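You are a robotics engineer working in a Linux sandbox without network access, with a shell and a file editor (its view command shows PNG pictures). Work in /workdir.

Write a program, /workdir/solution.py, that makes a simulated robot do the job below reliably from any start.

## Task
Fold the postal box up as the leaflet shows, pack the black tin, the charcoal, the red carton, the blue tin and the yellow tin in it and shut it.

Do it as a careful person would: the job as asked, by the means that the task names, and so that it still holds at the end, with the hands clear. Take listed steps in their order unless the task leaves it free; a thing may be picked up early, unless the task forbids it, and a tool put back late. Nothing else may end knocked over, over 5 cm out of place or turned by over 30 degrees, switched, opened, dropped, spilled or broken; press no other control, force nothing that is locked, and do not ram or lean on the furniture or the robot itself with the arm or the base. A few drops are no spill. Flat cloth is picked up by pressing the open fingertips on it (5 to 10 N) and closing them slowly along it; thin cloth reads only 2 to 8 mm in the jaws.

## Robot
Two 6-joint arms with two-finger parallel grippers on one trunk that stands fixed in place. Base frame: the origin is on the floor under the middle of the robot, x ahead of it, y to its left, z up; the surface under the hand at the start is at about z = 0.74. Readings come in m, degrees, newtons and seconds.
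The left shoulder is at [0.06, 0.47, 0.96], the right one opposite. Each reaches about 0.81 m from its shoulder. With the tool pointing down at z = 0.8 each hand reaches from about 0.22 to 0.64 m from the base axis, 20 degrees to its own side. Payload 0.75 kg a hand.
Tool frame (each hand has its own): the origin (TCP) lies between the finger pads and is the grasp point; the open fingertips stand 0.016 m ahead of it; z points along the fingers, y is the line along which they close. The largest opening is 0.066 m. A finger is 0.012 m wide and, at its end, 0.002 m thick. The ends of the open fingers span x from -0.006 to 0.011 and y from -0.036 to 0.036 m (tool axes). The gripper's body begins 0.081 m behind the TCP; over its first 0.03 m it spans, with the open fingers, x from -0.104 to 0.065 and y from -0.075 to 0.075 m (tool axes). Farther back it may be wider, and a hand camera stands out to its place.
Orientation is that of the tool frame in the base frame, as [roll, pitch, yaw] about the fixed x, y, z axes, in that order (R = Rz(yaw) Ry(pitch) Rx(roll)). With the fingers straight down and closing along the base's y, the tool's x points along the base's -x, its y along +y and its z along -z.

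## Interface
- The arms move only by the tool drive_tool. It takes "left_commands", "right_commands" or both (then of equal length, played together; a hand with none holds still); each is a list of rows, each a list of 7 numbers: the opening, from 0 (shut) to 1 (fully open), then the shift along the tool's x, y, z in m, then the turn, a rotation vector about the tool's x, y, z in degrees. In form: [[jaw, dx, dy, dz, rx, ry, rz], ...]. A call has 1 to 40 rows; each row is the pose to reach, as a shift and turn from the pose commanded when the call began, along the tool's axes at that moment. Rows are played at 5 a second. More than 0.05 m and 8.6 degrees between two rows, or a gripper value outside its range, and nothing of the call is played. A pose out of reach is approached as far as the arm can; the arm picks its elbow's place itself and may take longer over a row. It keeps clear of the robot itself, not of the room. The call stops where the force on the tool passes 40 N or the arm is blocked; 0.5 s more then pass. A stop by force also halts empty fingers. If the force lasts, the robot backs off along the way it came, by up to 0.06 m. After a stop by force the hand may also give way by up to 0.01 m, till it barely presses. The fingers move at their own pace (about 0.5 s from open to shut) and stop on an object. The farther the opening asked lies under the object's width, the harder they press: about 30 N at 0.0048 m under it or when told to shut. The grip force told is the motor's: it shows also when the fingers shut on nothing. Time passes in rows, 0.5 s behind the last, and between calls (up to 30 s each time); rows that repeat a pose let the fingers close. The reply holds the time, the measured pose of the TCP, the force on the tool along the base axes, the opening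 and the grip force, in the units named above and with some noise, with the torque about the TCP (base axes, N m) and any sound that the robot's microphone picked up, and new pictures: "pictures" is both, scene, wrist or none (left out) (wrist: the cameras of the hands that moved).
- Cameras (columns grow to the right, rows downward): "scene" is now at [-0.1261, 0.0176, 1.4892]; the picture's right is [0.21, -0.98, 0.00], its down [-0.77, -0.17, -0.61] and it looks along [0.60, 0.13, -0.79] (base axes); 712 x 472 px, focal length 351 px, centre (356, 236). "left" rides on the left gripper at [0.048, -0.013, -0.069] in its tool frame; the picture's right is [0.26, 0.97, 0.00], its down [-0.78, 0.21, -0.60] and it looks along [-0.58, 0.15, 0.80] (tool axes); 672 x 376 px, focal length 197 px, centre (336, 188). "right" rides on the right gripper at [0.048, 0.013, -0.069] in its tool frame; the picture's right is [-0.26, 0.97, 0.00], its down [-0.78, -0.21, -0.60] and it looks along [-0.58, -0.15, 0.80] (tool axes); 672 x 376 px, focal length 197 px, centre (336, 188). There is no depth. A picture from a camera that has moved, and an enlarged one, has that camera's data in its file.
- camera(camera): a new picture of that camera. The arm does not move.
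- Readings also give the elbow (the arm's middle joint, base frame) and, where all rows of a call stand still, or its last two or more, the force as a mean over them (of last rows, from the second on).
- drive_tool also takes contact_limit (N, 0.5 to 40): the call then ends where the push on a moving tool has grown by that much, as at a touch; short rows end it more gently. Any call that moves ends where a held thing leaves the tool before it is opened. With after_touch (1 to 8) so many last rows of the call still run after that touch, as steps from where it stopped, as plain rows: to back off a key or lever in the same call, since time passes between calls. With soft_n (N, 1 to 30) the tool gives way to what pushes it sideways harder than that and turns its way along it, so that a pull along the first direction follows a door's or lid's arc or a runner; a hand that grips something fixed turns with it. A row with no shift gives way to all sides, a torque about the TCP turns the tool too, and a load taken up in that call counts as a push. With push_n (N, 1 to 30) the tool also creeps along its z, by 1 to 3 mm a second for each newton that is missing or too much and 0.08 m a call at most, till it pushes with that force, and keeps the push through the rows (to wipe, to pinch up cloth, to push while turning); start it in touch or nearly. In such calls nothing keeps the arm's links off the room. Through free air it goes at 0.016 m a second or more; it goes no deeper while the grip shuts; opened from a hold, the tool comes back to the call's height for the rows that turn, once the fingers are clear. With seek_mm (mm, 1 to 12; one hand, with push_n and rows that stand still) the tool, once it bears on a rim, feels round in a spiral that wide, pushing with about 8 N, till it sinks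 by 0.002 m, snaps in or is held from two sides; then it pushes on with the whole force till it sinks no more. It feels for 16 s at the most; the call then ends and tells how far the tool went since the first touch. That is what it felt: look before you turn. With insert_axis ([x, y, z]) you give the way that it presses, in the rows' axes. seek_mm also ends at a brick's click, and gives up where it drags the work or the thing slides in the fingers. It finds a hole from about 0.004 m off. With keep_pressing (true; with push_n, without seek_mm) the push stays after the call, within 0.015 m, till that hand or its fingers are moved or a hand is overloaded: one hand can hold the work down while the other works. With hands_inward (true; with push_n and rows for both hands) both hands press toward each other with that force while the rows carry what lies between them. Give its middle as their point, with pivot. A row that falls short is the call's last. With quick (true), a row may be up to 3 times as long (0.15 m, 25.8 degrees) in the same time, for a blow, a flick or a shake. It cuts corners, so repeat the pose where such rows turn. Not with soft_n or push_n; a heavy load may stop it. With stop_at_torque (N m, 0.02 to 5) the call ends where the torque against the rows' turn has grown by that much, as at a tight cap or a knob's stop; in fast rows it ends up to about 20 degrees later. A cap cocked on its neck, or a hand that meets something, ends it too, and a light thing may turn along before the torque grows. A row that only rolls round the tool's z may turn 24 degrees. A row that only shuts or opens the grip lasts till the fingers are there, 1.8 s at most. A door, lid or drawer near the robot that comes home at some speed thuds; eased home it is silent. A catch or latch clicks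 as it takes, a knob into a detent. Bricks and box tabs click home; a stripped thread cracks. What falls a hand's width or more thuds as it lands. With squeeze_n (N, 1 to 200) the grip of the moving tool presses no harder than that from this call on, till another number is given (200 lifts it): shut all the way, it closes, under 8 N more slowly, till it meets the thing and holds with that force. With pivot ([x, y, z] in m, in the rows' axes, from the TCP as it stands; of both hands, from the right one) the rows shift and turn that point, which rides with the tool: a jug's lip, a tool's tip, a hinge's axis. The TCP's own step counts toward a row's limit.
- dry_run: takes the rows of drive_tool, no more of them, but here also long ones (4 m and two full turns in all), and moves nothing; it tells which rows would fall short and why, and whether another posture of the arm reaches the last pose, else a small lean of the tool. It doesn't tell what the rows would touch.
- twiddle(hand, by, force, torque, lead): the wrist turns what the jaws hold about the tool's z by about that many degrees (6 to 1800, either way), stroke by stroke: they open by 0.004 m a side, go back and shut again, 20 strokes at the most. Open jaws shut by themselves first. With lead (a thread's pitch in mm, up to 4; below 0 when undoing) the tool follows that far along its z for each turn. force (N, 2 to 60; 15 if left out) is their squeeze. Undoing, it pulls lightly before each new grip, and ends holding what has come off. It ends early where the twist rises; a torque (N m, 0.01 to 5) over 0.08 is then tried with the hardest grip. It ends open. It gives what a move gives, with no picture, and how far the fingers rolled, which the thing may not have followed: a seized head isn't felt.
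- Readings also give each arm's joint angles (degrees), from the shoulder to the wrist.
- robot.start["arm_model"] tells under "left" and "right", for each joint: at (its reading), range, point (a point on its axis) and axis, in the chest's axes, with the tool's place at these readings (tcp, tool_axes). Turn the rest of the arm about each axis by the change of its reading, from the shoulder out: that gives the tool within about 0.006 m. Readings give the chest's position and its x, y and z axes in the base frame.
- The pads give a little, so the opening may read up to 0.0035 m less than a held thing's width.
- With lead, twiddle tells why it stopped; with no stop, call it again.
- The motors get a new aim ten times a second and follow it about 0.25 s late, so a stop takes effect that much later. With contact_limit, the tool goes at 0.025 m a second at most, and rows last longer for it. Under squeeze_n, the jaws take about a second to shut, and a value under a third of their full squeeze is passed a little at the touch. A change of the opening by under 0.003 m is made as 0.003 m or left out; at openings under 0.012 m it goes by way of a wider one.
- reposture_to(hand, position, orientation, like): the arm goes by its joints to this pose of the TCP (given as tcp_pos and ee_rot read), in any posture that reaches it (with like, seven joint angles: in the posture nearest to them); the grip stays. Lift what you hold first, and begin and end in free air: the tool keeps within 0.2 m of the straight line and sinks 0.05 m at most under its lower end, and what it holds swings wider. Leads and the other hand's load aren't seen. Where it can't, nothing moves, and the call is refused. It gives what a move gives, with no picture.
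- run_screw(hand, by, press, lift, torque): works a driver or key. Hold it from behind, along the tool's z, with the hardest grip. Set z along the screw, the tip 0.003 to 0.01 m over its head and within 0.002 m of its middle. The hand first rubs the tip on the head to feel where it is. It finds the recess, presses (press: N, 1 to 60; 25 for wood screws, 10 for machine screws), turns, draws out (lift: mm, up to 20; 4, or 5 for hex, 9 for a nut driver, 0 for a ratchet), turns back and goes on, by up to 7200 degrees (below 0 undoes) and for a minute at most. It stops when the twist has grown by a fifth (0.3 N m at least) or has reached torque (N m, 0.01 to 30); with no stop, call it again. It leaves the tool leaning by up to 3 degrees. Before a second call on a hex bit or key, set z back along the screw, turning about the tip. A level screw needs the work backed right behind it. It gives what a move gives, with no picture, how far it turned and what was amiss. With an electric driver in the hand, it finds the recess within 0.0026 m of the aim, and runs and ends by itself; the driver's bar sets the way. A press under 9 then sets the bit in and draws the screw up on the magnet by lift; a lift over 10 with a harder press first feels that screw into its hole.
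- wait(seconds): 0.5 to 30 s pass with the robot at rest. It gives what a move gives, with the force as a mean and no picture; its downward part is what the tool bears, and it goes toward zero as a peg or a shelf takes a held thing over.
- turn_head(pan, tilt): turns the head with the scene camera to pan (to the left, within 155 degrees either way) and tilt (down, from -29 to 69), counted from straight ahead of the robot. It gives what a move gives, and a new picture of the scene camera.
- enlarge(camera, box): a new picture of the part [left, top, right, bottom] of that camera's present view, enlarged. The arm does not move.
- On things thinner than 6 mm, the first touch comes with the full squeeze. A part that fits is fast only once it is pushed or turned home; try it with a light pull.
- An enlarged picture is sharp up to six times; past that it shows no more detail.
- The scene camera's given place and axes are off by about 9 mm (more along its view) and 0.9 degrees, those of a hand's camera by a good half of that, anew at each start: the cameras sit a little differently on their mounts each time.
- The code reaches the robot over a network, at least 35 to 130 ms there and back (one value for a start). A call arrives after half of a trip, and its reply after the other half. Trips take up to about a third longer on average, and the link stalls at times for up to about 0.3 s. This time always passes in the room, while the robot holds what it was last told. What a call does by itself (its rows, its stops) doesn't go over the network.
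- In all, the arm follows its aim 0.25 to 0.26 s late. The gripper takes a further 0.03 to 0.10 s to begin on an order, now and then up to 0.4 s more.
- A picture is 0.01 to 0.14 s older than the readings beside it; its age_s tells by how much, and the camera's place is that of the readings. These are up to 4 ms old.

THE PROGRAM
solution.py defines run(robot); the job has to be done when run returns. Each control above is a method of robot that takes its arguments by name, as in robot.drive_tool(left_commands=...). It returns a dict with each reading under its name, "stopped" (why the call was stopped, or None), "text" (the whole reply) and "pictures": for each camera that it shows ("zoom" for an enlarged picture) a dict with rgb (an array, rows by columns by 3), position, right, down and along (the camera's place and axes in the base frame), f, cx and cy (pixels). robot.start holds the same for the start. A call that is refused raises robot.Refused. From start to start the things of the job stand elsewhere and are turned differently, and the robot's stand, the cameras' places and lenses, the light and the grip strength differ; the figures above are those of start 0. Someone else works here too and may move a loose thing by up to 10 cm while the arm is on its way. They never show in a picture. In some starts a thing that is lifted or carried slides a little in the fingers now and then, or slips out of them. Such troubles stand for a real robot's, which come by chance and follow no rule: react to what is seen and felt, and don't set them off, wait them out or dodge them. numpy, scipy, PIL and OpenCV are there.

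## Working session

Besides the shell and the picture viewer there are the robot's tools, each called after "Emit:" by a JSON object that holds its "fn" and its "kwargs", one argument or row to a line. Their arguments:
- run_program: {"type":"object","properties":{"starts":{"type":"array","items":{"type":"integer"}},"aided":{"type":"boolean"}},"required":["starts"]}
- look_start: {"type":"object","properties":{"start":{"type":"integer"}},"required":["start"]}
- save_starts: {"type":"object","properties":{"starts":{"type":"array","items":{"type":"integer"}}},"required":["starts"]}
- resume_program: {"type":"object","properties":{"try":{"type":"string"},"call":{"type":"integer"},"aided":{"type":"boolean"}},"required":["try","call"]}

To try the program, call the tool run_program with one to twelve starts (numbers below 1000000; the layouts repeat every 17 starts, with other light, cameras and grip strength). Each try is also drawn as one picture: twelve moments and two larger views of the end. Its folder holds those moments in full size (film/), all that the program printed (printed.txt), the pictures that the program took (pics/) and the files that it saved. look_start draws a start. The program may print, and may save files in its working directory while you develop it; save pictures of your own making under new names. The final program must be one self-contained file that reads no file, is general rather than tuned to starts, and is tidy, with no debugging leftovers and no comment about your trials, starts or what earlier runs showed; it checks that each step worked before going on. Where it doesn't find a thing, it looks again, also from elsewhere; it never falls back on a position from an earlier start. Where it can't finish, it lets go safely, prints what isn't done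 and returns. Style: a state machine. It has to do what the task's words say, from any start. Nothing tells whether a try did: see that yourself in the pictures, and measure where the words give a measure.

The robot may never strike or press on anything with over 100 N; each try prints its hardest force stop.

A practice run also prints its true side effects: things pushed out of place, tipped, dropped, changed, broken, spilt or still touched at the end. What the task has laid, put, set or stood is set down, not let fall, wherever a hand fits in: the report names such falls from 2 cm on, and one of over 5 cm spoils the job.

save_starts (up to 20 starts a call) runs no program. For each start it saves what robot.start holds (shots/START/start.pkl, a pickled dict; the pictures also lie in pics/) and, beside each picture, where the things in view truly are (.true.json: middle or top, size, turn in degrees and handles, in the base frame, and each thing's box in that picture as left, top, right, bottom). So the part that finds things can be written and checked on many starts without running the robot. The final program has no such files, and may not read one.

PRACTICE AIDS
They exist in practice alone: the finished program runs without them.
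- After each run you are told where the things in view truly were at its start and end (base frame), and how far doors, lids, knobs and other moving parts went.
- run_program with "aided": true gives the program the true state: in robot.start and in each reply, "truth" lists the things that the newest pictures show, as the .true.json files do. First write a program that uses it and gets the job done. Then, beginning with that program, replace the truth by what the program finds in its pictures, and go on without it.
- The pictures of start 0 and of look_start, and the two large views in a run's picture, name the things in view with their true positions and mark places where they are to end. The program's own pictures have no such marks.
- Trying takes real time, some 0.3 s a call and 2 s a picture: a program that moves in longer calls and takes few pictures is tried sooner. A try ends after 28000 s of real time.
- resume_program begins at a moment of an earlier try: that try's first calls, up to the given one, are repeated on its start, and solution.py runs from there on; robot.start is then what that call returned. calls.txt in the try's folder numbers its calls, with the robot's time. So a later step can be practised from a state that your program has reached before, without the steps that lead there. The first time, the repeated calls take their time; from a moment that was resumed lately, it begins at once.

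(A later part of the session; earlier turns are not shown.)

```bash
cd /workdir && cat src/a_geom.py src/b_arm.py
```

```text
import copy
import itertools
import math
import re
from collections import namedtuple

import cv2
import numpy as np
from scipy.spatial.distance import cdist
from scipy.spatial.transform import Rotation

# ---------------------------------------------------------------- geometry

X, Y, Z = np.eye(3)


def sin(a):
    return np.sin(np.radians(a))


def cos(a):
    return np.cos(np.radians(a))


def unit(v):
    v = np.asarray(v, float)
    return v / np.linalg.norm(v)


def turn(axis, angle):
    """Rotation matrix about a unit axis; all angles are in degrees."""
    x, y, z = axis
    k = np.array([[0, -z, y], [z, 0, -x], [-y, x, 0]], float)
    a = math.radians(angle)
    return np.eye(3) + math.sin(a) * k + (1 - math.cos(a)) * k @ k


def from_rotvec(v):
    return Rotation.from_rotvec(np.asarray(v, float), degrees=True).as_matrix()


def to_rotvec(R):
    return Rotation.from_matrix(R).as_rotvec(degrees=True)


def wrap(a):
    return (a + 180) % 360 - 180


def steps(a, b, size):
    """Values from a (left out) to b that lie at most size apart."""
    return np.linspace(a, b, max(1, math.ceil(abs(b - a) / size)) + 1)[1:]


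# -------------------------------------------------------------- kinematics

SHOULDER = {'left': np.array([0.06, 0.47, 0.96]), 'right': np.array([0.06, -0.47, 0.96])}
MIRROR = {'left': -1, 'right': 1}
UPPER_ARM, FOREARM, HAND = np.array([0.0595, 0, 0.3]), 0.3, 0.1998
JOINT_RANGE = np.array([[-172, 172], [-100, 68.5], [35, 174], [-172, 172], [-102, 123], [-170, 170]], float)
JOINT_STIFFNESS = np.array([150, 260, 220, 30, 128, 15.0])
OPEN = 0.066
TIP = np.array([0.0025, 0, 0.0155])
HAND_CORNERS = np.array([(x, y, z) for x, w in ((-0.104, 0.025), (0.0, 0.075), (0.065, 0.015))
                         for y in (-w, w) for z in (-0.081, -0.111)])
HAND_POINTS = np.vstack([HAND_CORNERS, [(0.055, y, -0.06) for y in (-0.02, 0.02)],
                         [(x, y, z) for x in (-0.04, 0.04) for y in (-0.04, 0.04) for z in (-0.16, -0.22)],
                         [(x * f, side * (0.035 + 0.035 * f), 0.016 - 0.09 * f)
                          for f in (0, 0.33, 0.67, 1) for x in (-0.03, 0.03) for side in (-1, 0, 1)]])
PARKING = {'left': (0.28, 0.45, 0.95), 'right': (0.28, -0.58, 0.95)}
PLATE_EDGE, PLATE_TOP, TABLE = 0.186, 0.853, 0.74
APART = 0.04


def forward(hand, q):
    m = MIRROR[hand]
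    R = turn(Z, m * q[0]) @ turn(Y, q[1])
    elbow = SHOULDER[hand] + R @ UPPER_ARM
    R = R @ turn(Y, q[2])
    wrist = elbow + R[:, 2] * FOREARM
    R = R @ turn(Z, m * q[3]) @ turn(Y, q[4]) @ turn(Z, m * q[5])
    return wrist + R[:, 2] * HAND, R


def inverse(hand, p, R, near=None):
    m = MIRROR[hand]
    w = p - R[:, 2] * HAND - SHOULDER[hand]
    upper = np.linalg.norm(UPPER_ARM)
    bend = math.degrees(math.atan2(UPPER_ARM[0], UPPER_ARM[2]))
    el = math.acos(np.clip((w @ w - upper ** 2 - FOREARM ** 2) / (2 * upper * FOREARM), -1, 1))
    lean = math.atan2(math.hypot(w[0], w[1]), w[2]) - math.atan2(FOREARM * math.sin(el), upper + FOREARM * math.cos(el))
    q1, q2, q3 = math.degrees(math.atan2(w[1], w[0])), math.degrees(lean) - bend, math.degrees(el) + bend
    M = (turn(Z, q1) @ turn(Y, q2 + q3)).T @ R
    q4, q5, q6 = np.degrees([math.atan2(M[1, 2], M[0, 2]), math.acos(np.clip(M[2, 2], -1, 1)),
                             math.atan2(M[2, 1], -M[2, 0])])
    q = np.array([m * q1, q2, q3, m * q4, q5, m * q6])
    if near is None:
        return q
    flipped = np.array([*q[:3], wrap(q[3] + 180), -q5, wrap(q[5] + 180)])
    return min(q, flipped, key=lambda c: np.abs(c - near).sum())


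def jacobian(hand, q):
    p, R = forward(hand, q)
    J = np.zeros((6, 6))
    for k in range(6):
        p1, R1 = forward(hand, q + 0.01 * np.eye(6)[k])
        J[:3, k] = (p1 - p) / math.radians(0.01)
        D = R1 @ R.T
        J[3:, k] = np.array([D[2, 1], D[0, 2], D[1, 0]]) / math.radians(0.01)
    return J


def joint_lag(hand, q):
    """Sag of the joints and half the width of their friction band, in degrees."""
    p, R = forward(hand, q)
    r = np.hypot(*(p - 0.7 * HAND * R[:, 2] - SHOULDER[hand])[:2])
    return (np.array([-0.02, 0.03 + 2.85 * r, 0.3, 0, 0, 0]),
            np.array([0.13, 0.78 + 0.95 * r, 0.35, 0.25, 0.33, 0.2]))


# -------------------------------------------------------------------- arms

class Setback(Exception):
    """A step went wrong; the hands have to get clear and the step be tried again."""


# A waypoint: tool position and axes, opening to ask for, and the wrench the tool is to exert.
Way = namedtuple('Way', 'p R opening wrench')
NO_WRENCH = np.zeros(6)
FLIPS = np.eye(3), turn(Z, 180)


def tool_axes(across, lean=0.0, pitch=0.0):
    """Fingers down and closing along `across`; the tips lean that way and pitch to its left."""
    y = unit(across)
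    R = np.column_stack([np.cross(y, -Z), y, -Z])
    return turn(np.cross(y, Z), lean) @ turn(y, pitch) @ R


def tip_way(point, R, opening, finger=0, force=None, ask=None):
    """Waypoint with the tip of one finger (-1 or 1 along the tool's y; 0: between them) at a point."""
    offset = R @ (TIP + Y * finger * opening / 2)
    wrench = NO_WRENCH if force is None else np.r_[force, np.cross(offset, force)]
    return Way(np.asarray(point, float) - offset, R, opening if ask is None else ask, wrench)


def outward(hand, p):
    return unit((p - SHOULDER[hand]) * (1, 1, 0))


def camera_axes(picture):
    return np.column_stack([picture['right'], picture['down'], picture['along']])


def shifted(way, d):
    return way._replace(p=way.p + d)


class Arm:
    """One arm. Its soft joints trail their aim, so each aim is led by the expected lag.

    Waypoints are true poses; `errors` holds how the arm and its camera differ from their readings.
    They are given for a tool whose y axis may point either way along the closing line;
    `flip` tells which of the two the wrist really takes.
    """

    # Joint offsets (6), shift (3) and tilt (2) of the shoulder, stretch of the links, turn (3) and shift (3) of the camera.
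    ERROR_SPREAD = np.array([0.6, 1, 1, 2, 3, 2, *[0.008] * 3, 0.4, 0.4, 0.012, *[0.4] * 3, *[0.006] * 3])

    def __init__(self, rig, hand):
        self.rig, self.hand = rig, hand
        self.errors = np.zeros(len(self.ERROR_SPREAD))
        self.flip = np.eye(3)
        self.aim = self.read()
        self.load = np.zeros(6)
        self.way = Way(*self.aim, self.opening, NO_WRENCH)

    def reading(self, name):
        return self.rig.readings[self.hand + '_' + name]

    def read(self):
        return (np.array(self.reading('tcp_pos')),
                Rotation.from_euler('xyz', self.reading('ee_rot'), degrees=True).as_matrix())

    @property
    def other(self):
        return self.rig.left if self is self.rig.right else self.rig.right

    @property
    def opening(self):
        return self.reading('width')

    @property
    def joints(self):
        return inverse(self.hand, *self.read(), np.delete(self.reading('joint angles'), 2))

    def pose_at(self, q, errors=None):
        """Where the tool truly is when the joints read q."""
        e = self.errors if errors is None else errors
        p, R = forward(self.hand, q + e[:6])
        shoulder, tilt = SHOULDER[self.hand], turn(X, e[9]) @ turn(Y, e[10])
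        wrist = shoulder + e[6:9] + tilt @ (p - R[:, 2] * HAND - shoulder) * (1 + e[11])
        return wrist + tilt @ R[:, 2] * HAND, tilt @ R

    def joints_for(self, way, near=None, flip=None):
        """What the joints read when the tool is truly at the waypoint."""
        e, R = self.errors, way.R @ (self.flip if flip is None else flip)
        shoulder, tilt = SHOULDER[self.hand], turn(X, e[9]) @ turn(Y, e[10])
        wrist = way.p + way.R @ TIP - R @ (TIP + Z * HAND)
        wrist, R = shoulder + tilt.T @ (wrist - shoulder - e[6:9]) / (1 + e[11]), tilt.T @ R
        return inverse(self.hand, wrist + R[:, 2] * HAND, R, near) - e[:6]

    @property
    def here(self):
        """The measured pose as a waypoint."""
        p, R = self.pose_at(self.joints)
        return Way(p + R @ TIP - R @ self.flip @ TIP, R @ self.flip, self.way.opening, NO_WRENCH)

    def tip(self, finger=0):
        p, R = self.here[:2]
        return p + R @ (TIP + Y * finger * self.opening / 2)

    def camera_pose(self, q, picture, errors=None):
        """The true place and axes of the hand's camera for a picture that was taken at q."""
        e = self.errors if errors is None else errors
        (p0, R0), (p, R) = forward(self.hand, q), self.pose_at(q, e)
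        return (p + R @ (R0.T @ (picture['position'] - p0) + e[15:18]),
                R @ turn(X, e[12]) @ turn(Y, e[13]) @ turn(Z, e[14]) @ R0.T @ camera_axes(picture))

    def load_of(self, q, way):
        """How far the joints have to be aimed beyond q for the tool to exert the waypoint's wrench."""
        if not way.wrench.any():
            return np.zeros(6)
        return np.degrees(jacobian(self.hand, q).T @ way.wrench / JOINT_STIFFNESS)

    def strain(self, ways, flip, beside=None):
        """How near the waypoints come to the arm's limits, the robot's plate, the table and the other arm.

        Over 0 is too near. `beside` holds the other arm's body if that will not stay where it is now.
        """
        worst, q = -1e3, None
        beside = self.other.body(self.other.joints) if beside is None else beside
        for way in ways:
            last, q = q, self.joints_for(way, q, flip)
            jump = 0 if last is None else np.abs(q - last)[[3, 5]].max()
            aim = q + self.load_of(q, way)
            p, R = forward(self.hand, q)
            x, _, z = (p + HAND_CORNERS @ R.T).T
            corners = way.p + HAND_CORNERS @ (way.R @ flip).T
            crowding = max(np.minimum(PLATE_EDGE - x, PLATE_TOP - z).max(), TABLE + 0.004 - corners[:, 2].min(),
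                           corners[:, 0].max() - self.rig.far_limit, APART - cdist(self.body(q), beside).min())
            worst = max(worst, (JOINT_RANGE[:, 0] - aim).max(), (aim - JOINT_RANGE[:, 1]).max(), jump - 200,
                        crowding * 1000)
            if worst > 0:
                break
        return worst

    def best_flip(self, ways, camera=None, beside=None):
        """The way round of the wrist for these waypoints; camera is the side for the hand's camera."""
        def cost(flip):
            side = 0 if camera is None else -25 * np.sign((ways[0].R @ flip)[:, 0] @ camera)
            roll = max(abs(self.joints_for(w, None, flip)[5]) for w in ways)
            return 1000 * (self.strain(ways, flip, beside) > 0) + 4 * side + roll
        return min(FLIPS, key=cost)

    def can(self, ways, beside=None):
        return any(self.strain(ways, flip, beside) <= 0 for flip in FLIPS)

    def first_that_fits(self, ways_for, options, beside=None):
        """The first of the options whose waypoints lie within the arm's reach."""
        for option in options:
            if self.can(ways_for(option), beside):
                return option
        raise Setback(f'out of the {self.hand} arm\'s reach')

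    def body_along(self, ways, flip):
        return np.vstack([self.body(self.joints_for(way, None, flip)) for way in ways])

    def body(self, q):
        """Points on the hand and the forearm."""
        p, R = self.pose_at(q)
        m = MIRROR[self.hand]
        elbow = SHOULDER[self.hand] + turn(Z, m * q[0]) @ turn(Y, q[1]) @ UPPER_ARM
        return np.vstack([p + HAND_POINTS @ R.T, np.linspace(p - HAND * R[:, 2], elbow, 8)])

    def clearance(self, q0, q1):
        """The least room that the hand has on the joints' straight way between two postures."""
        swept = np.vstack([self.body(q) for q in np.linspace(q0, q1, 14)])
        return min(self.rig.room(swept).min(), cdist(swept, self.other.body(self.other.joints)).min() - APART)

    def route(self, q0, q1):
        """Postures that lead from one to another, by way of higher ones where that gives more room."""
        def raised(q, h):
            p, R = self.pose_at(q)
            return self.joints_for(Way(p + h * (Z - 0.3 * outward(self.hand, p)), R, 0, NO_WRENCH), q, np.eye(3))

        def room(route):
            within = all(((JOINT_RANGE[:, 0] < q) & (q < JOINT_RANGE[:, 1])).all() for q in route[:-1])
            return min(0.02, *(self.clearance(a, b) for a, b in zip([q0] + route, route))) if within else -1

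        routes = [[q1]] + [r for h in (0.06, 0.12, 0.18) for r in
                           ([raised(q0, h), q1], [raised(q1, h), q1], [raised(q0, h), raised(q1, h), q1])]
        enough = min(0.02, self.clearance(q0, q0), self.clearance(q1, q1)) - 0.002
        return next((r for r in routes if room(r) >= enough), None) or max(routes, key=room)

    def reposture(self, q, halvings=3):
        p, R = forward(self.hand, q)
        try:
            self.rig.call('reposture_to', hand=self.hand, position=p.tolist(), like=np.insert(q, 2, 0).tolist(),
                          orientation=Rotation.from_matrix(R).as_euler('xyz', degrees=True).tolist())
            self.aim = p, R
        except Setback:
            if not halvings:
                raise
            self.reposture((self.joints + q) / 2, halvings - 1)
            self.reposture(q, halvings - 1)

    def jump(self, way, then=(), camera=None, flip=None):
        """Go by the joints to a waypoint in free air, in a posture that suits the waypoints after it."""
        flip = self.best_flip([way, *then], camera) if flip is None else flip
        if self.strain([way, *then], flip) > 0:
            raise Setback(f'out of the {self.hand} arm\'s reach')
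        for q in self.route(self.joints, self.joints_for(way, None, flip)):
            self.reposture(q)
        self.flip, self.load = flip, np.zeros(6)
        self.way = way._replace(opening=self.way.opening, wrench=NO_WRENCH)

    def park(self):
        """Go to where the arm hides nothing from the head's camera."""
        way = tip_way(PARKING[self.hand], tool_axes(Y), OPEN)
        if np.linalg.norm(self.way.p - way.p) > 0.01:
            self.jump(way)

    def path(self, ways, step=0.03, twist=6.5):
        """The waypoints with more put between them, one for each row."""
        out, a = [], self.way
        for b in ways:
            v = to_rotvec(a.R.T @ b.R)
            n = max(1, math.ceil(max(np.linalg.norm(b.p - a.p) / step, np.linalg.norm(v) / twist)))
            for k in range(1, n + 1):
                t = k / n
                out.append(Way(a.p + t * (b.p - a.p), a.R @ from_rotvec(t * v),
                               a.opening + t * (b.opening - a.opening), a.wrench + t * (b.wrench - a.wrench)))
            a = b
        return out

    def lead(self, path):
        """The aims that make the arm follow a path."""
        q = self.joints
        aim = inverse(self.hand, *self.aim, q) - self.load
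        aims = []
        for way in path:
            goal = self.joints_for(way, q)
            sag, play = joint_lag(self.hand, goal)
            moving = np.clip(np.abs(goal - q) / 0.12, 0, 1)
            resting = np.clip(aim, goal - sag - play, goal - sag + play)
            aim = moving * (goal - sag + play * np.sign(goal - q)) + (1 - moving) * resting
            q = np.where(moving >= 1, goal, q)
            self.load = self.load_of(goal, way)
            aims.append((*forward(self.hand, aim + self.load), way.opening))
        self.way = path[-1]
        return aims

    def move(self, *ways, step=0.03, twist=6.5, **options):
        return self.rig.follow({self: self.path(ways, step, twist)}, **options)

    def shift(self, d, **options):
        return self.move(shifted(self.way, d), **options)

    def grip(self, opening, rows=3, **options):
        return self.move(*[self.way._replace(opening=opening)] * rows, **options)

    def land(self, finger=0, depth=0.03):
        """Lower the hand till a fingertip bears on something; returns where that tip is."""
        for _ in range(math.ceil(depth / 0.005)):
            before = self.tip(finger)[2]
            self.shift(-0.005 * Z, step=0.0025)
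            if self.here.p[2] - self.way.p[2] > 0.003 and before - self.tip(finger)[2] < 0.0025:
                self.way = self.here
                return self.tip(finger)
        raise Setback('felt nothing under the finger')

    def press(self, force, finger=0):
        """Bear on the work with the fingertip where it stands."""
        way = tip_way(self.tip(finger), self.here.R, self.opening, finger, force, self.way.opening)
        self.move(way._replace(wrench=way.wrench / 2), way)


class Rig:
    """The robot with its two arms and its latest readings."""

    def __init__(self, robot):
        self.robot, self.readings = robot, robot.start
        self.left, self.right = Arm(self, 'left'), Arm(self, 'right')
        self.box, self.far_limit = None, 0.6

    def call(self, name, **arguments):
        try:
            reply = getattr(self.robot, name)(**arguments)
        except self.robot.Refused as refusal:
            raise Setback(f'{name} was refused: {refusal}')
        if 'left_tcp_pos' in reply:
            self.readings = reply
        self.note(name, reply)
        return reply

    def room(self, points):
        """How far each point is from the box, the things on the table and what stands behind them."""
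        gap = np.minimum(points[:, 2] - TABLE - 0.03, np.maximum(self.far_limit - points[:, 0], points[:, 2] - 1.05))
        return gap if self.box is None else np.minimum(gap, self.box.distance(points))

    def note(self, name, reply):
        pass

    def rows_for(self, paths):
        """The arms' aims for their paths, equal in number and no farther apart than rows may be."""
        n = max(len(path) for path in paths.values())
        aims = {arm: [arm.aim] + arm.lead(path + path[-1:] * (n - len(path))) for arm, path in paths.items()}
        rows = {arm: [] for arm in paths}
        for k in range(n):
            moves = {arm: (a[k + 1][0] - a[k][0], to_rotvec(a[k][1].T @ a[k + 1][1])) for arm, a in aims.items()}
            parts = max(1, *(math.ceil(max(np.linalg.norm(d) / 0.049, np.linalg.norm(v) / 8.4))
                             for d, v in moves.values()))
            for arm, (d, v) in moves.items():
                p, R = aims[arm][k][:2]
                rows[arm] += [(p + d * i / parts, R @ from_rotvec(v * i / parts), aims[arm][k + 1][2])
                              for i in range(1, parts + 1)]
        return rows

    def follow(self, paths, carrying=False, **options):
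        """Play the arms' paths together. Card that comes and goes between the fingers does not end them."""
        rows, reply = self.rows_for(paths), None
        while any(rows.values()):
            commands = {}
            for arm, ahead in rows.items():
                p0, R0 = arm.aim
                commands[arm.hand + '_commands'] = [
                    [float(np.clip(w / OPEN, 0, 1)), *(R0.T @ (p - p0)).tolist(), *to_rotvec(R0.T @ R).tolist()]
                    for p, R, w in ahead[:40]]
            reply = self.call('drive_tool', **commands, **options)
            stop, played = reply['stopped'] or '', 40
            if stop and (carrying or 'left the tool' not in stop) or 'out of reach' in reply['text']:
                raise Setback(stop or 'a hand fell short of its path')
            if stop:
                played = int(re.search(r'row (\d+)', stop)[1])
            for arm, ahead in rows.items():
                arm.aim = ahead[:played][-1][:2]
                if stop:
                    arm.reposture(inverse(arm.hand, *arm.aim, arm.joints), 0)
            rows = {arm: ahead[played:] for arm, ahead in rows.items()}
        return reply
```

```bash
cd /workdir && cat src/c_model.py src/d_see.py
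```

```text
# ------------------------------------------------------- the box as a model
# The blank's frame: origin under the middle of its floor, x toward the near side, y toward the lid.

CARD = 0.003
HALF_X, HALF_Y, WALL = 0.0965, 0.0815, 0.0467
EAR_Y, LID_X, LID_Y, FLAP_Y, TOP_Y, INNER_Y = 0.078, 0.092, 0.1294, 0.281, -0.1296, -0.1362
TABS = 0.032, 0.073
NEAR, FAR, FRONT, BACK = 1, -1, -1, 1


class Panel:
    """A convex piece of the blank. Its outline begins and ends on the crease that it hangs on."""

    def __init__(self, parent, outline):
        self.parent = parent
        self.outline = np.column_stack([outline, np.zeros(len(outline))])
        middle = self.outline.mean(axis=0)
        self.sides = list(zip(self.outline, np.roll(self.outline, -1, axis=0)))
        normals = [unit(np.cross(b - a, Z)) for a, b in self.sides]
        self.normals = np.array([n * np.sign(n @ (a - middle)) for n, a in zip(normals, self.outline)])
        self.pivot, self.axis = self.outline[0], np.cross(Z, self.normals[-1])

    def beyond(self, points):
        """How far each point lies outside the outline; below 0 inside."""
        return (points @ self.normals.T - (self.outline * self.normals).sum(axis=1)).max(axis=1)


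def make_panels():
    def both(*half):
        return [*half, *[(-x, y) for x, y in reversed(half)]]

    panels = {
        'floor': Panel(None, both((HALF_X, -HALF_Y), (HALF_X, HALF_Y))),
        'front': Panel('floor', both((0.0962, -HALF_Y), (0.0962, TOP_Y))),
        'top': Panel('front', both((0.0925, TOP_Y), (0.0925, INNER_Y))),
        'inner': Panel('top', both((0.0923, INNER_Y), (0.0898, -0.1803))),
        'back': Panel('floor', both((0.0955, HALF_Y), (0.0955, LID_Y))),
        'lid': Panel('back', both((LID_X, LID_Y), (LID_X, FLAP_Y))),
        'flap': Panel('lid', both((0.0868, FLAP_Y), (0.0753, 0.3208))),
    }
    for s in (NEAR, FAR):
        def half(*points):
            return [(s * x, y) for x, y in points]
        rim = HALF_X + WALL
        panels['side', s] = Panel('floor', half((HALF_X, -EAR_Y), (rim, -EAR_Y), (rim, EAR_Y), (HALF_X, EAR_Y)))
        for t, end in ((FRONT, 0.1366), (BACK, 0.1326)):
            panels['ear', s, t] = Panel(('side', s), half(
                (0.0988, t * EAR_Y), (0.0988, t * end), (0.1312, t * end), (0.1413, t * (end - 0.0196)),
                (0.1413, t * EAR_Y)))
        panels['wing', s] = Panel('lid', half(
            (LID_X, 0.135), (0.0995, 0.1365), (0.1065, 0.1415), (0.1149, 0.150), (0.123, 0.1625), (0.1312, 0.1785),
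            (0.1312, 0.2592), (LID_X, 0.2744)))
    return panels


PANELS = make_panels()


def make_rims(spacing=0.005):
    """Points along each panel's outline: place, outward normal, and the crease it lies on, if any."""
    rims = {}
    for name, panel in PANELS.items():
        rim = []
        for k, ((a, b), normal) in enumerate(zip(panel.sides, panel.normals)):
            crease = name if k == len(panel.sides) - 1 and panel.parent else None
            for other, child in PANELS.items():
                if child.parent == name and child.normals[-1] @ normal < -0.999:
                    crease = other
            n = max(1, round(np.linalg.norm(b - a) / spacing))
            rim += [(a + (b - a) * (i + 0.5) / n, normal, crease) for i in range(n)]
        rims[name] = [r for r in rim if not (name == 'inner' and TABS[0] < abs(r[0][0]) < TABS[1] and r[2] is None)]
    for s in (NEAR, FAR):
        for x in s * np.arange(TABS[0] + 0.006, TABS[1] - 0.005, spacing):
            rims['floor'] += [(np.array([x, -0.0766, 0]), Y, None), (np.array([x, -0.0722, 0]), -Y, None)]
    return {name: (np.array([r[0] for r in rim]), np.array([r[1] for r in rim]), [r[2] for r in rim])
            for name, rim in rims.items()}


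RIMS = make_rims()


class Box:
    """Where the blank lies and how far each of its creases is folded."""

    def __init__(self, values):
        self.values = {**dict.fromkeys(PANELS, 0.0), 'z': TABLE, 'roll': 0.0, 'pitch': 0.0, **values}
        v = self.values
        self.centre = np.array([v['x'], v['y'], v['z']])
        self.R = turn(Z, v['yaw']) @ turn(Y, v['pitch']) @ turn(X, v['roll'])
        self.x, self.y = self.R[:, 0], self.R[:, 1]
        self.frames = {}

    def __getitem__(self, name):
        return self.values[name]

    def __call__(self, x, y, z=0.0):
        return self.centre + self.R @ (x, y, z)

    def but(self, values):
        return Box({**self.values, **values})

    def frame(self, name):
        """Turn and shift that take a panel's middle plane from the flat blank to the room."""
        if name not in self.frames:
            panel = PANELS[name]
            if panel.parent is None:
                self.frames[name] = self.R, self(0, 0, CARD / 2)
            else:
                R, p = self.frame(panel.parent)
                fold = turn(panel.axis, self[name])
                self.frames[name] = R @ fold, p + R @ (panel.pivot - fold @ panel.pivot)
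        return self.frames[name]

    def on(self, name, x, y, z=0.0):
        """Where a point of the flat blank is now."""
        R, p = self.frame(name)
        return p + R @ (x, y, z)

    def place(self, name, points):
        R, p = self.frame(name)
        return points @ R.T + p

    def distance(self, points, names=PANELS):
        """Roughly how far each point is from the nearest of these panels."""
        gaps = []
        for name in names:
            panel, (R, p) = PANELS[name], self.frame(name)
            local = (points - p) @ R
            gaps.append(np.hypot(np.maximum(panel.beyond(local), 0), local[:, 2]))
        return np.min(gaps, axis=0) - CARD / 2

    def hides(self, points, eye, skip):
        """Which of the points lie behind a panel as seen from the eye."""
        hidden = np.zeros(len(points), bool)
        for name, panel in PANELS.items():
            if name != skip:
                R, p = self.frame(name)
                local, e = (points - p) @ R, (eye - p) @ R
                through = (local[:, 2] * e[2] < 0) & (np.abs(local[:, 2]) > 0.001)
                if through.any():
                    q = local[through]
                    hidden[through] |= panel.beyond(q + (e - q) * (q[:, 2] / (q[:, 2] - e[2]))[:, None]) < 0.002
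        return hidden

    def edges(self, eye, names=PANELS):
        """The points on the panels' outlines that are in view, on the face turned to the eye."""
        found = {}
        for name in names:
            points, normals, creases = RIMS[name]
            R, p = self.frame(name)
            points = points + Z * CARD / 2 * np.sign((eye - p) @ R[:, 2])
            keep = np.array([c is None or abs(self[c]) > 40 for c in creases])
            keep &= ~self.hides(self.place(name, points), eye, name)
            if keep.any():
                found[name] = points[keep], normals[keep]
        return found

# ------------------------------------------------------------------- seeing

class View:
    """A picture with its camera. R holds the picture's right, its down and the way it looks."""

    def __init__(self, picture, eye=None, R=None):
        self.eye = np.array(picture['position'], float) if eye is None else eye
        self.R = camera_axes(picture) if R is None else R
        self.f, self.middle = picture['f'], np.array([picture['cx'], picture['cy']]) - 0.5
        self.rgb = np.asarray(picture['rgb'], np.float32)
        self.smooth = cv2.GaussianBlur(self.rgb, (0, 0), 0.7)
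        r, g, b = cv2.split(self.smooth + 6)
        warm = (r > 1.3 * b) & (r > 1.08 * g) & (r < 1.55 * g) & (g > 1.12 * b)
        self.bright = np.percentile(g[warm], 75) if warm.any() else 150.0
        dark = (r < 0.3 * self.bright).astype(np.uint8)
        robot = cv2.dilate(cv2.morphologyEx(dark, cv2.MORPH_OPEN, np.ones((7, 7), np.uint8)), np.ones((5, 5), np.uint8))
        self.card = (warm & (robot == 0)).astype(np.float32)
        self.clear = 1 - robot.astype(np.float32)

    def seen_from(self, eye, R):
        view = copy.copy(self)
        view.eye, view.R = eye, R
        return view

    def project(self, points):
        d = (points - self.eye) @ self.R
        return self.middle + self.f * d[..., :2] / np.maximum(d[..., 2:], 0.01)

    def on_level(self, pixels, z):
        """Where the rays through these pixels meet a level plane."""
        d = (np.asarray(pixels, float) - self.middle) / self.f
        d = np.concatenate([d, np.ones_like(d[..., :1])], axis=-1) @ self.R.T
        return self.eye + d * (z - self.eye[2]) / d[..., 2:]

    def sample(self, image, pixels):
        u, v = np.moveaxis(pixels.astype(np.float32), -1, 0)
        return cv2.remap(image, u, v, cv2.INTER_LINEAR)

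    def edge_profiles(self, box, edges, reach):
        """For each outline point: its pixel, the normal there, and how much the colour steps along that normal."""
        points = np.vstack([box.place(name, p) for name, (p, n) in edges.items()])
        normals = np.vstack([n @ box.frame(name)[0].T for name, (p, n) in edges.items()])
        tangents = np.vstack([np.cross(n, Z) @ box.frame(name)[0].T for name, (p, n) in edges.items()])
        uv = self.project(points)
        along = self.project(points + 0.0012 * tangents) - uv
        across = along[:, ::-1] * (1, -1) / (np.linalg.norm(along, axis=1, keepdims=True) + 1e-9)
        across *= np.sign(((self.project(points + 0.001 * normals) - uv) * across).sum(axis=1, keepdims=True) + 1e-9)
        line = uv[:, None] + across[:, None] * np.arange(-reach - 3, reach + 4)[:, None]
        colour = sum(self.sample(self.smooth, line + k * along[:, None]) for k in (-1, 0, 1)) / 3
        change = colour[:, 4:-2] - colour[:, 2:-4]
        step = np.hypot(0.6 * change[..., 1], 1.2 * (change[..., 0] - 1.2 * change[..., 2])) / self.bright
        inside = self.sample(self.card, line)[:, :-6] * self.sample(self.clear, line)[:, 6:]
        in_picture = ((line > 1) & (line < np.array(self.rgb.shape[1::-1]) - 2)).all(axis=2)
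        return uv, across, step * inside * in_picture[:, :-6] * in_picture[:, 6:]

    def match(self, box, edges, reach):
        """The nearest strong edge to each outline point: its pixel, its normal and how far to trust it."""
        uv, across, step = self.edge_profiles(box, edges, reach + 1)
        offsets = np.arange(-reach - 1, reach + 2)
        peak = (step >= np.roll(step, 1, axis=1)) & (step >= np.roll(step, -1, axis=1))
        k = (np.sqrt(step) * peak * np.exp(-(offsets / (1.3 * reach)) ** 2))[:, 1:-1].argmax(axis=1) + 1
        a, b, c = (step[np.arange(len(k)), k + i] for i in (-1, 0, 1))
        found = offsets[k] + np.clip((c - a) / (2 * (2 * b - a - c) + 1e-6), -0.5, 0.5)
        return uv + across * found[:, None], across, np.clip((b - 0.04) / 0.08, 0, 1)

    def agreement(self, box, names=PANELS):
        """The share of the outline that lies on an edge, of the part that the robot doesn't hide."""
        edges = box.edges(self.eye, names)
        if not edges:
            return 0.0
        uv, _, step = self.edge_profiles(box, edges, 1)
        return np.clip((step.max(axis=1) - 0.04) / 0.08, 0, 1).sum() / (self.sample(self.clear, uv[None]).sum() + 5)

    def outline(self, box, edges):
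        return self.project(np.vstack([box.place(name, p) for name, (p, n) in edges.items()]))


def align(scene_for, x, spread, reaches):
    """Fit parameters so that outlines fall on the pictures' edges.

    scene_for(x) gives the box and the views; spread is how far each parameter may stray.
    Returns the parameters and the share of the outline that lies on an edge.
    """
    x0, x, spread = np.array(x, float), np.array(x, float), np.array(spread, float)
    share = 0.0
    for reach in reaches:
        box, views = scene_for(x)
        edges = [box.edges(view.eye) for view in views]
        target, across, trust = (np.concatenate(m) for m in
                                 zip(*(view.match(box, e, reach) for view, e in zip(views, edges))))

        def misses(x):
            box, views = scene_for(x)
            return ((np.vstack([view.outline(box, e) for view, e in zip(views, edges)]) - target) * across).sum(axis=1)

        r = misses(x)
        J = np.column_stack([(misses(x + 0.01 * spread * d) - r) / 0.01 for d in np.eye(len(x))])
        d = np.zeros(len(x))
        for scale in np.maximum(reach * np.array([0.6, 0.4, 0.25, 0.2, 0.15]), 0.6):
            w = trust / (1 + ((r + J @ d) / scale) ** 2) ** 2 / (3 * scale) ** 2
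            d = np.linalg.solve(J.T @ (w[:, None] * J) + np.eye(len(x)), -J.T @ (w * r) - (x - x0) / spread)
        x = x + d * spread
        share = (trust * (np.abs(r + J @ d) < 1.2)).mean()
    return x, share


GRID = 0.004
GRID_X, GRID_Y = np.arange(0.10, 0.85, GRID), np.arange(-0.80, 0.50, GRID)


def plan_of(view, image, z=TABLE):
    """An image of the view as seen from straight above; rows run along x, columns along y."""
    x, y = np.meshgrid(GRID_X, GRID_Y, indexing='ij')
    return view.sample(image, view.project(np.stack([x, y, np.full_like(x, z)], axis=-1)))


def shadow(box, eye, corner, shape):
    """Mask of the table's cells that the box hides from the eye, in a grid that begins at this corner."""
    mask = np.zeros(shape, np.uint8)
    for name, panel in PANELS.items():
        rays = box.place(name, panel.outline) - eye
        cells = ((eye + rays * (TABLE - eye[2]) / rays[:, 2:])[:, :2] - corner) / GRID
        cv2.fillConvexPoly(mask, np.round(cells[:, ::-1] * 16).astype(np.int32), 1, shift=4)
    return mask


def find_box(view, box, yaws):
    """The box, folded as given, as the card-coloured patch of its shape; None if there is none."""
    half, best = 90, (0.5, None)
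    plan = cv2.copyMakeBorder(plan_of(view, view.card), *[half] * 4, cv2.BORDER_CONSTANT)
    for yaw in yaws:
        shape = shadow(box.but({'yaw': yaw}), view.eye, box.centre[:2] - half * GRID, (2 * half + 1,) * 2)
        ring = cv2.dilate(shape, np.ones((13, 13), np.uint8)) - shape
        pattern = (shape / shape.sum() - 0.6 * ring / ring.sum()).astype(np.float32)
        _, score, _, (j, i) = cv2.minMaxLoc(cv2.matchTemplate(plan, pattern, cv2.TM_CCORR))
        if score > best[0]:
            best = score, box.but({'x': GRID_X[i], 'y': GRID_Y[j], 'yaw': yaw})
    return best[1]


def carried_by(name):
    """A panel and all that hang on it."""
    return [name] + [n for child, panel in PANELS.items() if panel.parent == name for n in carried_by(child)]


def best_angle(views, box, name, angles, names=None):
    """The box with one crease at the angle that explains most of the edges."""
    def score(trial):
        total = 0.0
        for view in views:
            edges = trial.edges(view.eye, names or carried_by(name))
            if edges:
                uv, _, step = view.edge_profiles(trial, edges, 2)
                near = (step * [0.6, 0.9, 1, 0.9, 0.6]).max(axis=1)
                total += (np.clip(near / 0.2, 0, 1) - 0.35 * view.sample(view.clear, uv[None])).sum()
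        return total - abs(trial[name] - box[name]) / 25
    return max((box.but({name: float(a)}) for a in angles), key=score)


def fit_box(views, box, spreads, reaches):
    """The box with the values named in spreads fitted to the views, and the share of its outline that fits."""
    def scene_for(x):
        return box.but(dict(zip(spreads, x))), views
    x, share = align(scene_for, [box[name] for name in spreads], list(spreads.values()), reaches)
    return scene_for(x)[0], share


def fit_camera(view, box, reaches):
    """The view with its camera moved to where the box looks as it does in the picture."""
    def scene_for(x):
        return box, [view.seen_from(view.eye + x[:3], from_rotvec(x[3:]) @ view.R)]
    return scene_for(align(scene_for, np.zeros(6), [0.012] * 3 + [1] * 3, reaches)[0])[1][0]


def fit_arm(arm, shots, box, loose):
    """The arm's errors from pictures of the flat blank, as (joints, picture); loose lets the blank move too."""
    views = [View(picture) for _, picture in shots]
    n = len(arm.errors)

    def scene_for(x):
        return (box.but(dict(zip(('x', 'y', 'yaw'), x[n:]))),
                [view.seen_from(*arm.camera_pose(q, picture, x[:n])) for view, (q, picture) in zip(views, shots)])

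    start = [*np.zeros(n), box['x'], box['y'], box['yaw']]
    spread = [*arm.ERROR_SPREAD, *np.array([0.02, 0.02, 1.0]) * (1 if loose else 1e-3)]
    x, _ = align(scene_for, start, spread, (45, 35, 28, 20, 14, 10, 7, 5, 3, 2, 2))
    box, views = scene_for(x)
    return x[:n], box, [view.agreement(box) for view in views]
```

```bash
cd /workdir && cat src/e_sight.py src/f_sides.py
```

```text
class Sight:
    """The head's camera, set right by the flat blank, and the tracking of the box with it."""

    def __init__(self, rig):
        self.rig, self.pose, self.whole = rig, (None, None), None

    def turn_to(self, pan, tilt):
        self.pose = None, None
        self.whole = View(self.rig.call('turn_head', pan=pan, tilt=tilt)['pictures']['scene'])

    def wide(self):
        return View(self.rig.call('camera', camera='scene')['pictures']['scene'], *self.pose)

    def close_up(self, points, margin):
        """An enlarged view that holds these points."""
        whole = self.whole if self.pose[0] is None else self.whole.seen_from(*self.pose)
        uv = whole.project(points)
        size = np.array(whole.rgb.shape[1::-1])
        half = size * min(0.5, ((np.ptp(uv, axis=0) / 2 + margin) / size).max())
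        middle = np.clip((uv.min(axis=0) + uv.max(axis=0)) / 2, half, size - half)
        reply = self.rig.call('enlarge', camera='scene', box=[int(v) for v in (*(middle - half), *(middle + half))])
        return View(reply['pictures']['zoom'], *self.pose)

    def view_of(self, box, margin=14):
        return self.close_up(np.vstack([box.place(name, panel.outline) for name, panel in PANELS.items()]), margin)

    def read_box(self, view, box, loose):
        """Fit the box to a view; loose gives the range of each crease that may have turned."""
        lying = {'x': 0.02, 'y': 0.02, 'yaw': 5}
        box, _ = fit_box([view], box, lying, (20, 14, 9, 6, 4, 3))
        for name, (low, high) in loose.items():
            box = best_angle([view], box, name, np.arange(low, high + 1, 1.5), [name])
        folded = [name for name in PANELS if name in loose or abs(box[name]) > 3]
        return fit_box([view], box, {**lying, **dict.fromkeys(folded, 2)}, (5, 4, 3, 2, 2))[0]

    def survey(self, box, loose=None):
        """Find the box again, starting from how it is expected to be."""
        view = self.view_of(box)
        found = self.read_box(view, box, loose or {})
        if view.agreement(found) < 0.6:
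            moved = find_box(self.wide(), box, box['yaw'] + np.arange(-60, 61, 4))
            if moved is not None:
                view = self.view_of(moved)
                found = self.read_box(view, moved, loose or {})
        if view.agreement(found) < 0.45:
            raise Setback('lost sight of the box')
        self.rig.box = found
        return found

    def set_by(self, view, box):
        view = fit_camera(view, box, (30, 22, 16, 12, 8, 5, 3, 2, 2, 2))
        self.pose, self.rig.box = (view.eye, view.R), box

    def find_blank(self):
        flat = Box({'x': 0.4, 'y': -0.15, 'yaw': 0})
        for pan, tilt in ((-8, 55), (-30, 50), (15, 50)):
            self.turn_to(pan, tilt)
            box = find_box(self.whole, flat, range(0, 360, 4))
            if box is not None:
                view = self.view_of(box)
                box, _ = fit_box([view], box, {'x': 0.02, 'y': 0.02, 'yaw': 5}, (20, 14, 10, 8))
                self.set_by(view, box)
                return self.survey(box)
        raise Setback('found no flat box')

    def calibration_ways(self, arm, box, count):
        """Varied poses from which the hand's camera looks at the blank."""
        picture = self.rig.call('camera', camera=arm.hand)['pictures'][arm.hand]
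        gaze = arm.read()[1].T @ picture['along']
        dice, ways = np.random.default_rng(0), []
        span, aim = ((-0.15, 0.2), box(0, 0.03)) if arm.hand == 'right' else ((-0.36, 0.05), box(0, -0.08))
        for _ in range(20000):
            spot = box(*dice.uniform((-0.14, span[0], 0.06), (0.14, span[1], 0.13)))
            heading, side = (turn(Z, a) @ X for a in dice.uniform(0, 360, 2))
            way = tip_way(spot, turn(side, dice.uniform(0, 45)) @ tool_axes(heading), OPEN)
            ray = way.R @ gaze
            if (ray[2] < -0.6 and np.linalg.norm(spot - ray * (spot[2] + 0.06 - TABLE) / ray[2] - aim) < 0.14
                    and self.rig.room(way.p + HAND_POINTS @ way.R.T).min() > 0.03 and arm.strain([way], np.eye(3)) < -4):
                ways.append(way)
                if len(ways) == count:
                    break
        return sorted(ways, key=lambda way: arm.joints_for(way, None, np.eye(3))[5])

    def calibrate(self, arm, count):
        """Learn from the flat blank how far an arm is from its readings. The right arm also sets the head's camera."""
        box, shots, first = self.rig.box, [], arm is self.rig.right
        for way in self.calibration_ways(arm, box, count):
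            arm.jump(way, flip=np.eye(3))
            self.rig.call('wait', seconds=0.5)
            picture = self.rig.call('camera', camera=arm.hand)['pictures'][arm.hand]
            shots.append((arm.joints, picture))
        arm.park()
        view = self.view_of(box)
        if len(shots) < 6 or np.linalg.norm(self.read_box(view, box, {}).centre - box.centre) > 0.002:
            raise Setback('the box was moved while the arm was being measured')
        errors, box, agreements = fit_arm(arm, shots, box, first)
        if np.median(agreements) < 0.6:
            raise Setback(f'the {arm.hand} hand\'s pictures do not agree')
        arm.errors = errors
        if first:
            self.set_by(view, box)


# ---------------------------------------------------------------- the sides
# A flat side offers no hold. One finger pins it beside its back ear while the other bows that ear up;
# the raised ear is a handle to bend the side up a little; then the side can be pinched and folded over.

EAR_LENGTH = 0.0546
PIN_FORCE = 22


def slide(box, goal):
    """The box at small steps on its way to another place."""
    change = {'x': goal['x'] - box['x'], 'y': goal['y'] - box['y'], 'yaw': wrap(goal['yaw'] - box['yaw'])}
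    size = max(math.hypot(change['x'], change['y']) / 0.01, abs(change['yaw']) / 3, 1)
    return [box.but({name: box[name] + t * d for name, d in change.items()}) for t in steps(0, 1, 1 / size)]


def ear_lift_way(box, s, pitch, lean, opening=OPEN, force=0, ask=None, pin=None):
    """The front finger on the side next to its back ear, the other one beyond that ear's end."""
    pin = box(s * 0.123, EAR_Y + EAR_LENGTH - 0.0615, CARD) if pin is None else pin
    return tip_way(pin, tool_axes(-box.y, lean, pitch), opening, 1, -force * Z, ask)


def ear_lift_ways(box, s, pitch):
    return [shifted(ear_lift_way(box, s, pitch, -5), 0.04 * Z), ear_lift_way(box, s, pitch, 5, force=PIN_FORCE),
            shifted(ear_lift_way(box, s, pitch, -49, 0.056, PIN_FORCE), -0.01 * box.y)]


def lift_ear(rig, s, dip=-0.0004):
    arm, box = rig.right, rig.box
    pitch = arm.first_that_fits(lambda a: ear_lift_ways(box, s, a), EAR_LIFT_PITCHES)
    top, *rest = ear_lift_ways(box, s, pitch)
    arm.jump(top, rest, camera=box.x)
    arm.move(top, shifted(ear_lift_way(box, s, pitch, -4), 0.008 * Z), step=0.015)
    pin = arm.land(1)
    show(arm, 'landed %s' % ((pin - box(s * 0.123, EAR_Y + EAR_LENGTH - 0.0615, CARD)) @ box.R * 1000).round(1))
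    level = math.degrees(math.asin((CARD + dip) / OPEN))

    def way(lean, opening=OPEN, force=PIN_FORCE, ask=None):
        return ear_lift_way(box, s, pitch, lean, opening, force, ask, pin)

    arm.move(way(-3, force=8), way(-1, force=14), way(1, force=20), way(level), way(level))
    show(arm, 'level %s' % ((arm.tip(-1) - pin) @ box.R * 1000).round(1))
    arm.move(*[way(level, w, ask=0.03) for w in (0.064, 0.063, 0.062, 0.062, 0.062, 0.062)], squeeze_n=9)
    show(arm, 'closed')
    gap = arm.opening + 0.0015 - EAR_LENGTH
    if not 0.003 < gap < 0.012:
        raise Setback('the finger missed the end of the ear')

    def raised(angle, opening=None, force=PIN_FORCE, ask=0.03):
        along, up = gap + EAR_LENGTH * cos(angle), EAR_LENGTH * sin(angle)
        return way(level - 1 - math.degrees(math.atan2(up, along)), opening or math.hypot(along, up), force, ask)

    arm.move(*[raised(a) for a in steps(0, 24, 3)])
    arm.move(*[raised(a) for a in steps(24, 58, 4)], *[raised(58)] * 22)
    show(arm, 'up')
    arm.move(raised(58, force=10), *[shifted(raised(58, w, 0, OPEN), 0.004 * Z) for w in (0.062, OPEN, OPEN)])
    arm.move(*[shifted(raised(a, OPEN, 0, OPEN), h * Z) for a, h in
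               ((45, 0.004), (30, 0.005), (20, 0.008), (12, 0.014), (6, 0.025), (0, 0.06))], squeeze_n=200)


EAR_LIFT_PITCHES = 0, -8, -14, -20, -26
WRENCH_PITCHES = 0, 10, 20, 30
PINCH_POSES = [(lean, pitch) for lean in (25, 20) for pitch in (0, 10, 20, 30, 40)]
FOLD_PITCHES = 0, 10, 20, -10, 30


def wrench_way(box, s, pitch, angle, ask=0.01):
    """The raised back ear held by its two edges, and turned with the side about the side's crease."""
    ear, inward = box['ear', s, BACK], -s * box.x
    height = max(0.0075, CARD / 2 + 0.033 * sin(ear) - 0.010)
    grip = np.array([s * 0.1198, EAR_Y + 0.033 * cos(ear) - 0.008 * np.tan(np.radians(pitch)), height])
    hinge = box(s * HALF_X, grip[1], CARD / 2)
    fold = turn(np.cross(Z, inward), angle)
    return tip_way(hinge + fold @ (box(*grip) - hinge), tool_axes(inward, -angle, s * pitch), 0.043, ask=ask)


def wrench_ways(box, s, pitch):
    return [shifted(wrench_way(box, s, pitch, box['side', s], OPEN), 0.06 * Z),
            wrench_way(box, s, pitch, box['side', s]), wrench_way(box, s, pitch, 58)]


def wrench_side(rig, s, goal):
    arm, box = rig.right, rig.box
    pitch = arm.first_that_fits(lambda a: wrench_ways(box, s, a)[:2] + wrench_ways(goal, s, a), WRENCH_PITCHES)
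    start = box['side', s]
    top, low, _ = wrench_ways(box, s, pitch)
    arm.jump(top, [low] + wrench_ways(goal, s, pitch))
    arm.move(top, wrench_way(box, s, pitch, start, OPEN), step=0.02)
    arm.grip(0.01, 6)
    show(arm, 'ear gripped')
    if not 0.036 < arm.opening < 0.046:
        raise Setback('the fingers missed the ear')
    arm.move(*[wrench_way(b, s, pitch, start) for b in slide(box, goal)])
    arm.move(*[wrench_way(goal, s, pitch, a) for a in steps(start, 60, 4)], *[wrench_way(goal, s, pitch, 60)] * 30)
    show(arm, 'wrenched')
    arm.move(*[wrench_way(goal, s, pitch, a) for a in steps(60, 33, 6)])
    arm.grip(0.054)
    arm.shift(-0.07 * arm.way.R[:, 2])


def wall_way(box, s, angle, pitch, y=0.03, height=0.016, opening=0.0, force=0):
    """The side between the fingers while it stands at this angle."""
    inward = -s * box.x
    fold = turn(np.cross(Z, inward), angle - 90)
    return tip_way(box(s * HALF_X, y, CARD / 2) + fold @ Z * height, fold @ tool_axes(inward, 0, s * pitch), opening,
                   force=-force * Z)


def pinch_ways(box, s, lean, pitch):
    """The outer finger goes in under the leaning side; then the jaws close while they rise with its rim."""
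    inward, start = -s * box.x, box['side', s]
    R = tool_axes(inward, lean, s * pitch)
    down = unit(R[:, 2] - box.y * (R[:, 2] @ box.y))

    def rim(angle):
        return box(s * (HALF_X + WALL * cos(angle) + CARD / 2 * sin(angle)), 0.03, CARD / 2 + WALL * sin(angle))

    def way(angle, depth, slack):
        gap = reach * np.tan(np.radians(max(0, 90 - lean - angle))) + CARD
        return tip_way(rim(angle) + down * depth - inward * slack / 2, R, gap + slack, -1, ask=gap + slack - CARD * (slack < 0.003))

    reach = min(0.031, (rim(start)[2] - TABLE - 0.004) / cos(lean))
    return ([way(start, d, slack) for d, slack in ((-0.03, 0.022), (0, 0.018), (reach, 0.014), (reach, 0.014),
                                                   (reach, 0.014), (reach, 0.008), (reach, 0.004))]
            + [way(a, reach, 0) for a in (start, *steps(start, 90 - lean, 2.5))])


def overfold_way(box, s, angle, pitch, height=0.016):
    """A raised back ear stands on the back wall like a foot till the side leans far enough to flatten it."""
    foot = EAR_LENGTH * sin(max(0, box['ear', s, BACK])) * np.interp(angle, (90, 126, 144), (0, 0.6, 0))
    return shifted(wall_way(box, s, angle, pitch, height=height, force=np.interp(angle, (126, 144), (0, 4))), foot * Z)


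def fold_side(rig, s, goal):
    """A side that lies low can only be pinched near its rim, which is enough to raise it for a second, deep pinch."""
    arm, box = rig.right, rig.box
    far, rest = (145, 86) if box['side', s] > 42 else (98, 62)

    def ways_for(lean, pitch):
        return (pinch_ways(box, s, min(lean, 90 - box['side', s]), pitch)
                + [overfold_way(box, s, a, pitch) for a in (90, far)] + [wall_way(goal, s, 90, pitch)])

    lean, pitch = arm.first_that_fits(lambda a: ways_for(*a), PINCH_POSES)
    ways = ways_for(lean, pitch)
    arm.jump(ways[0], ways[1:], camera=box.y)
    arm.move(*ways[:7], step=0.015)
    show(arm, 'deep')
    arm.move(*ways[7:-3])
    arm.grip(0, 4)
    show(arm, 'pinched')
    if arm.opening < 0.0008:
        raise Setback('the fingers missed the side')
    lean = min(lean, 90 - box['side', s])
    height = max(0.016, (arm.tip()[2] - TABLE - CARD / 2) / cos(lean))
    print('height', height)
    arm.move(*[overfold_way(box, s, a, pitch, height) for a in steps(90 - lean, min(far,126), 2.5)])
    show(arm, 'half')
    arm.move(*[overfold_way(box, s, a, pitch, height) for a in steps(min(far,126), far, 2.5)])
    rig.call('wait', seconds=7)
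    show(arm, 'held')
    arm.move(*[wall_way(box, s, a, pitch, height=height) for a in steps(far, max(rest, 90 - lean), 6)])
    arm.move(*[wall_way(b, s, max(rest, 90 - lean), pitch, height=height) for b in slide(box, goal)])
    arm.grip(0.024)
    arm.shift(0.03 * Z - 0.04 * arm.way.R[:, 2])


def hold_way(box, s, y, pitch, opening=0.0, rise=0.0, force=0):
    """A standing side between the fingers."""
    way = wall_way(box, s, box['side', s], pitch, y, 0.018, opening, force)
    return shifted(way, -rise * way.R[:, 2])


def take_side(arm, box, s, y, pitch, then=(), beside=None):
    top, low = (hold_way(box, s, y, pitch, 0.03, rise) for rise in (0.065, 0))
    arm.jump(top, [low, *then], flip=arm.best_flip([top, low, *then], beside=beside))
    arm.move(top, low, low, low, step=0.02)
    arm.grip(0, 4)
    if arm.opening < 0.0008:
        raise Setback('the fingers missed the side')


def leave_side(arm):
    arm.move(arm.way._replace(wrench=NO_WRENCH))
    arm.grip(0.024)
    arm.shift(-0.07 * arm.way.R[:, 2])


def carry(rig, goal):
    """Slide the box to another place by a standing side."""
    arm, box = rig.right, rig.box
    options = [(s, y, pitch) for s in (NEAR, FAR) if box['side', s] > 70 for y in (0.03, -0.03) for pitch in (0, 15, 30)]
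    grasp = arm.first_that_fits(lambda a: [hold_way(b, *a, rise=h) for b in (box, goal) for h in (0, 0.065)], options)
    take_side(arm, box, *grasp, [hold_way(goal, *grasp)])
    arm.move(*[hold_way(b, *grasp) for b in slide(box, goal)])
    leave_side(arm)
```

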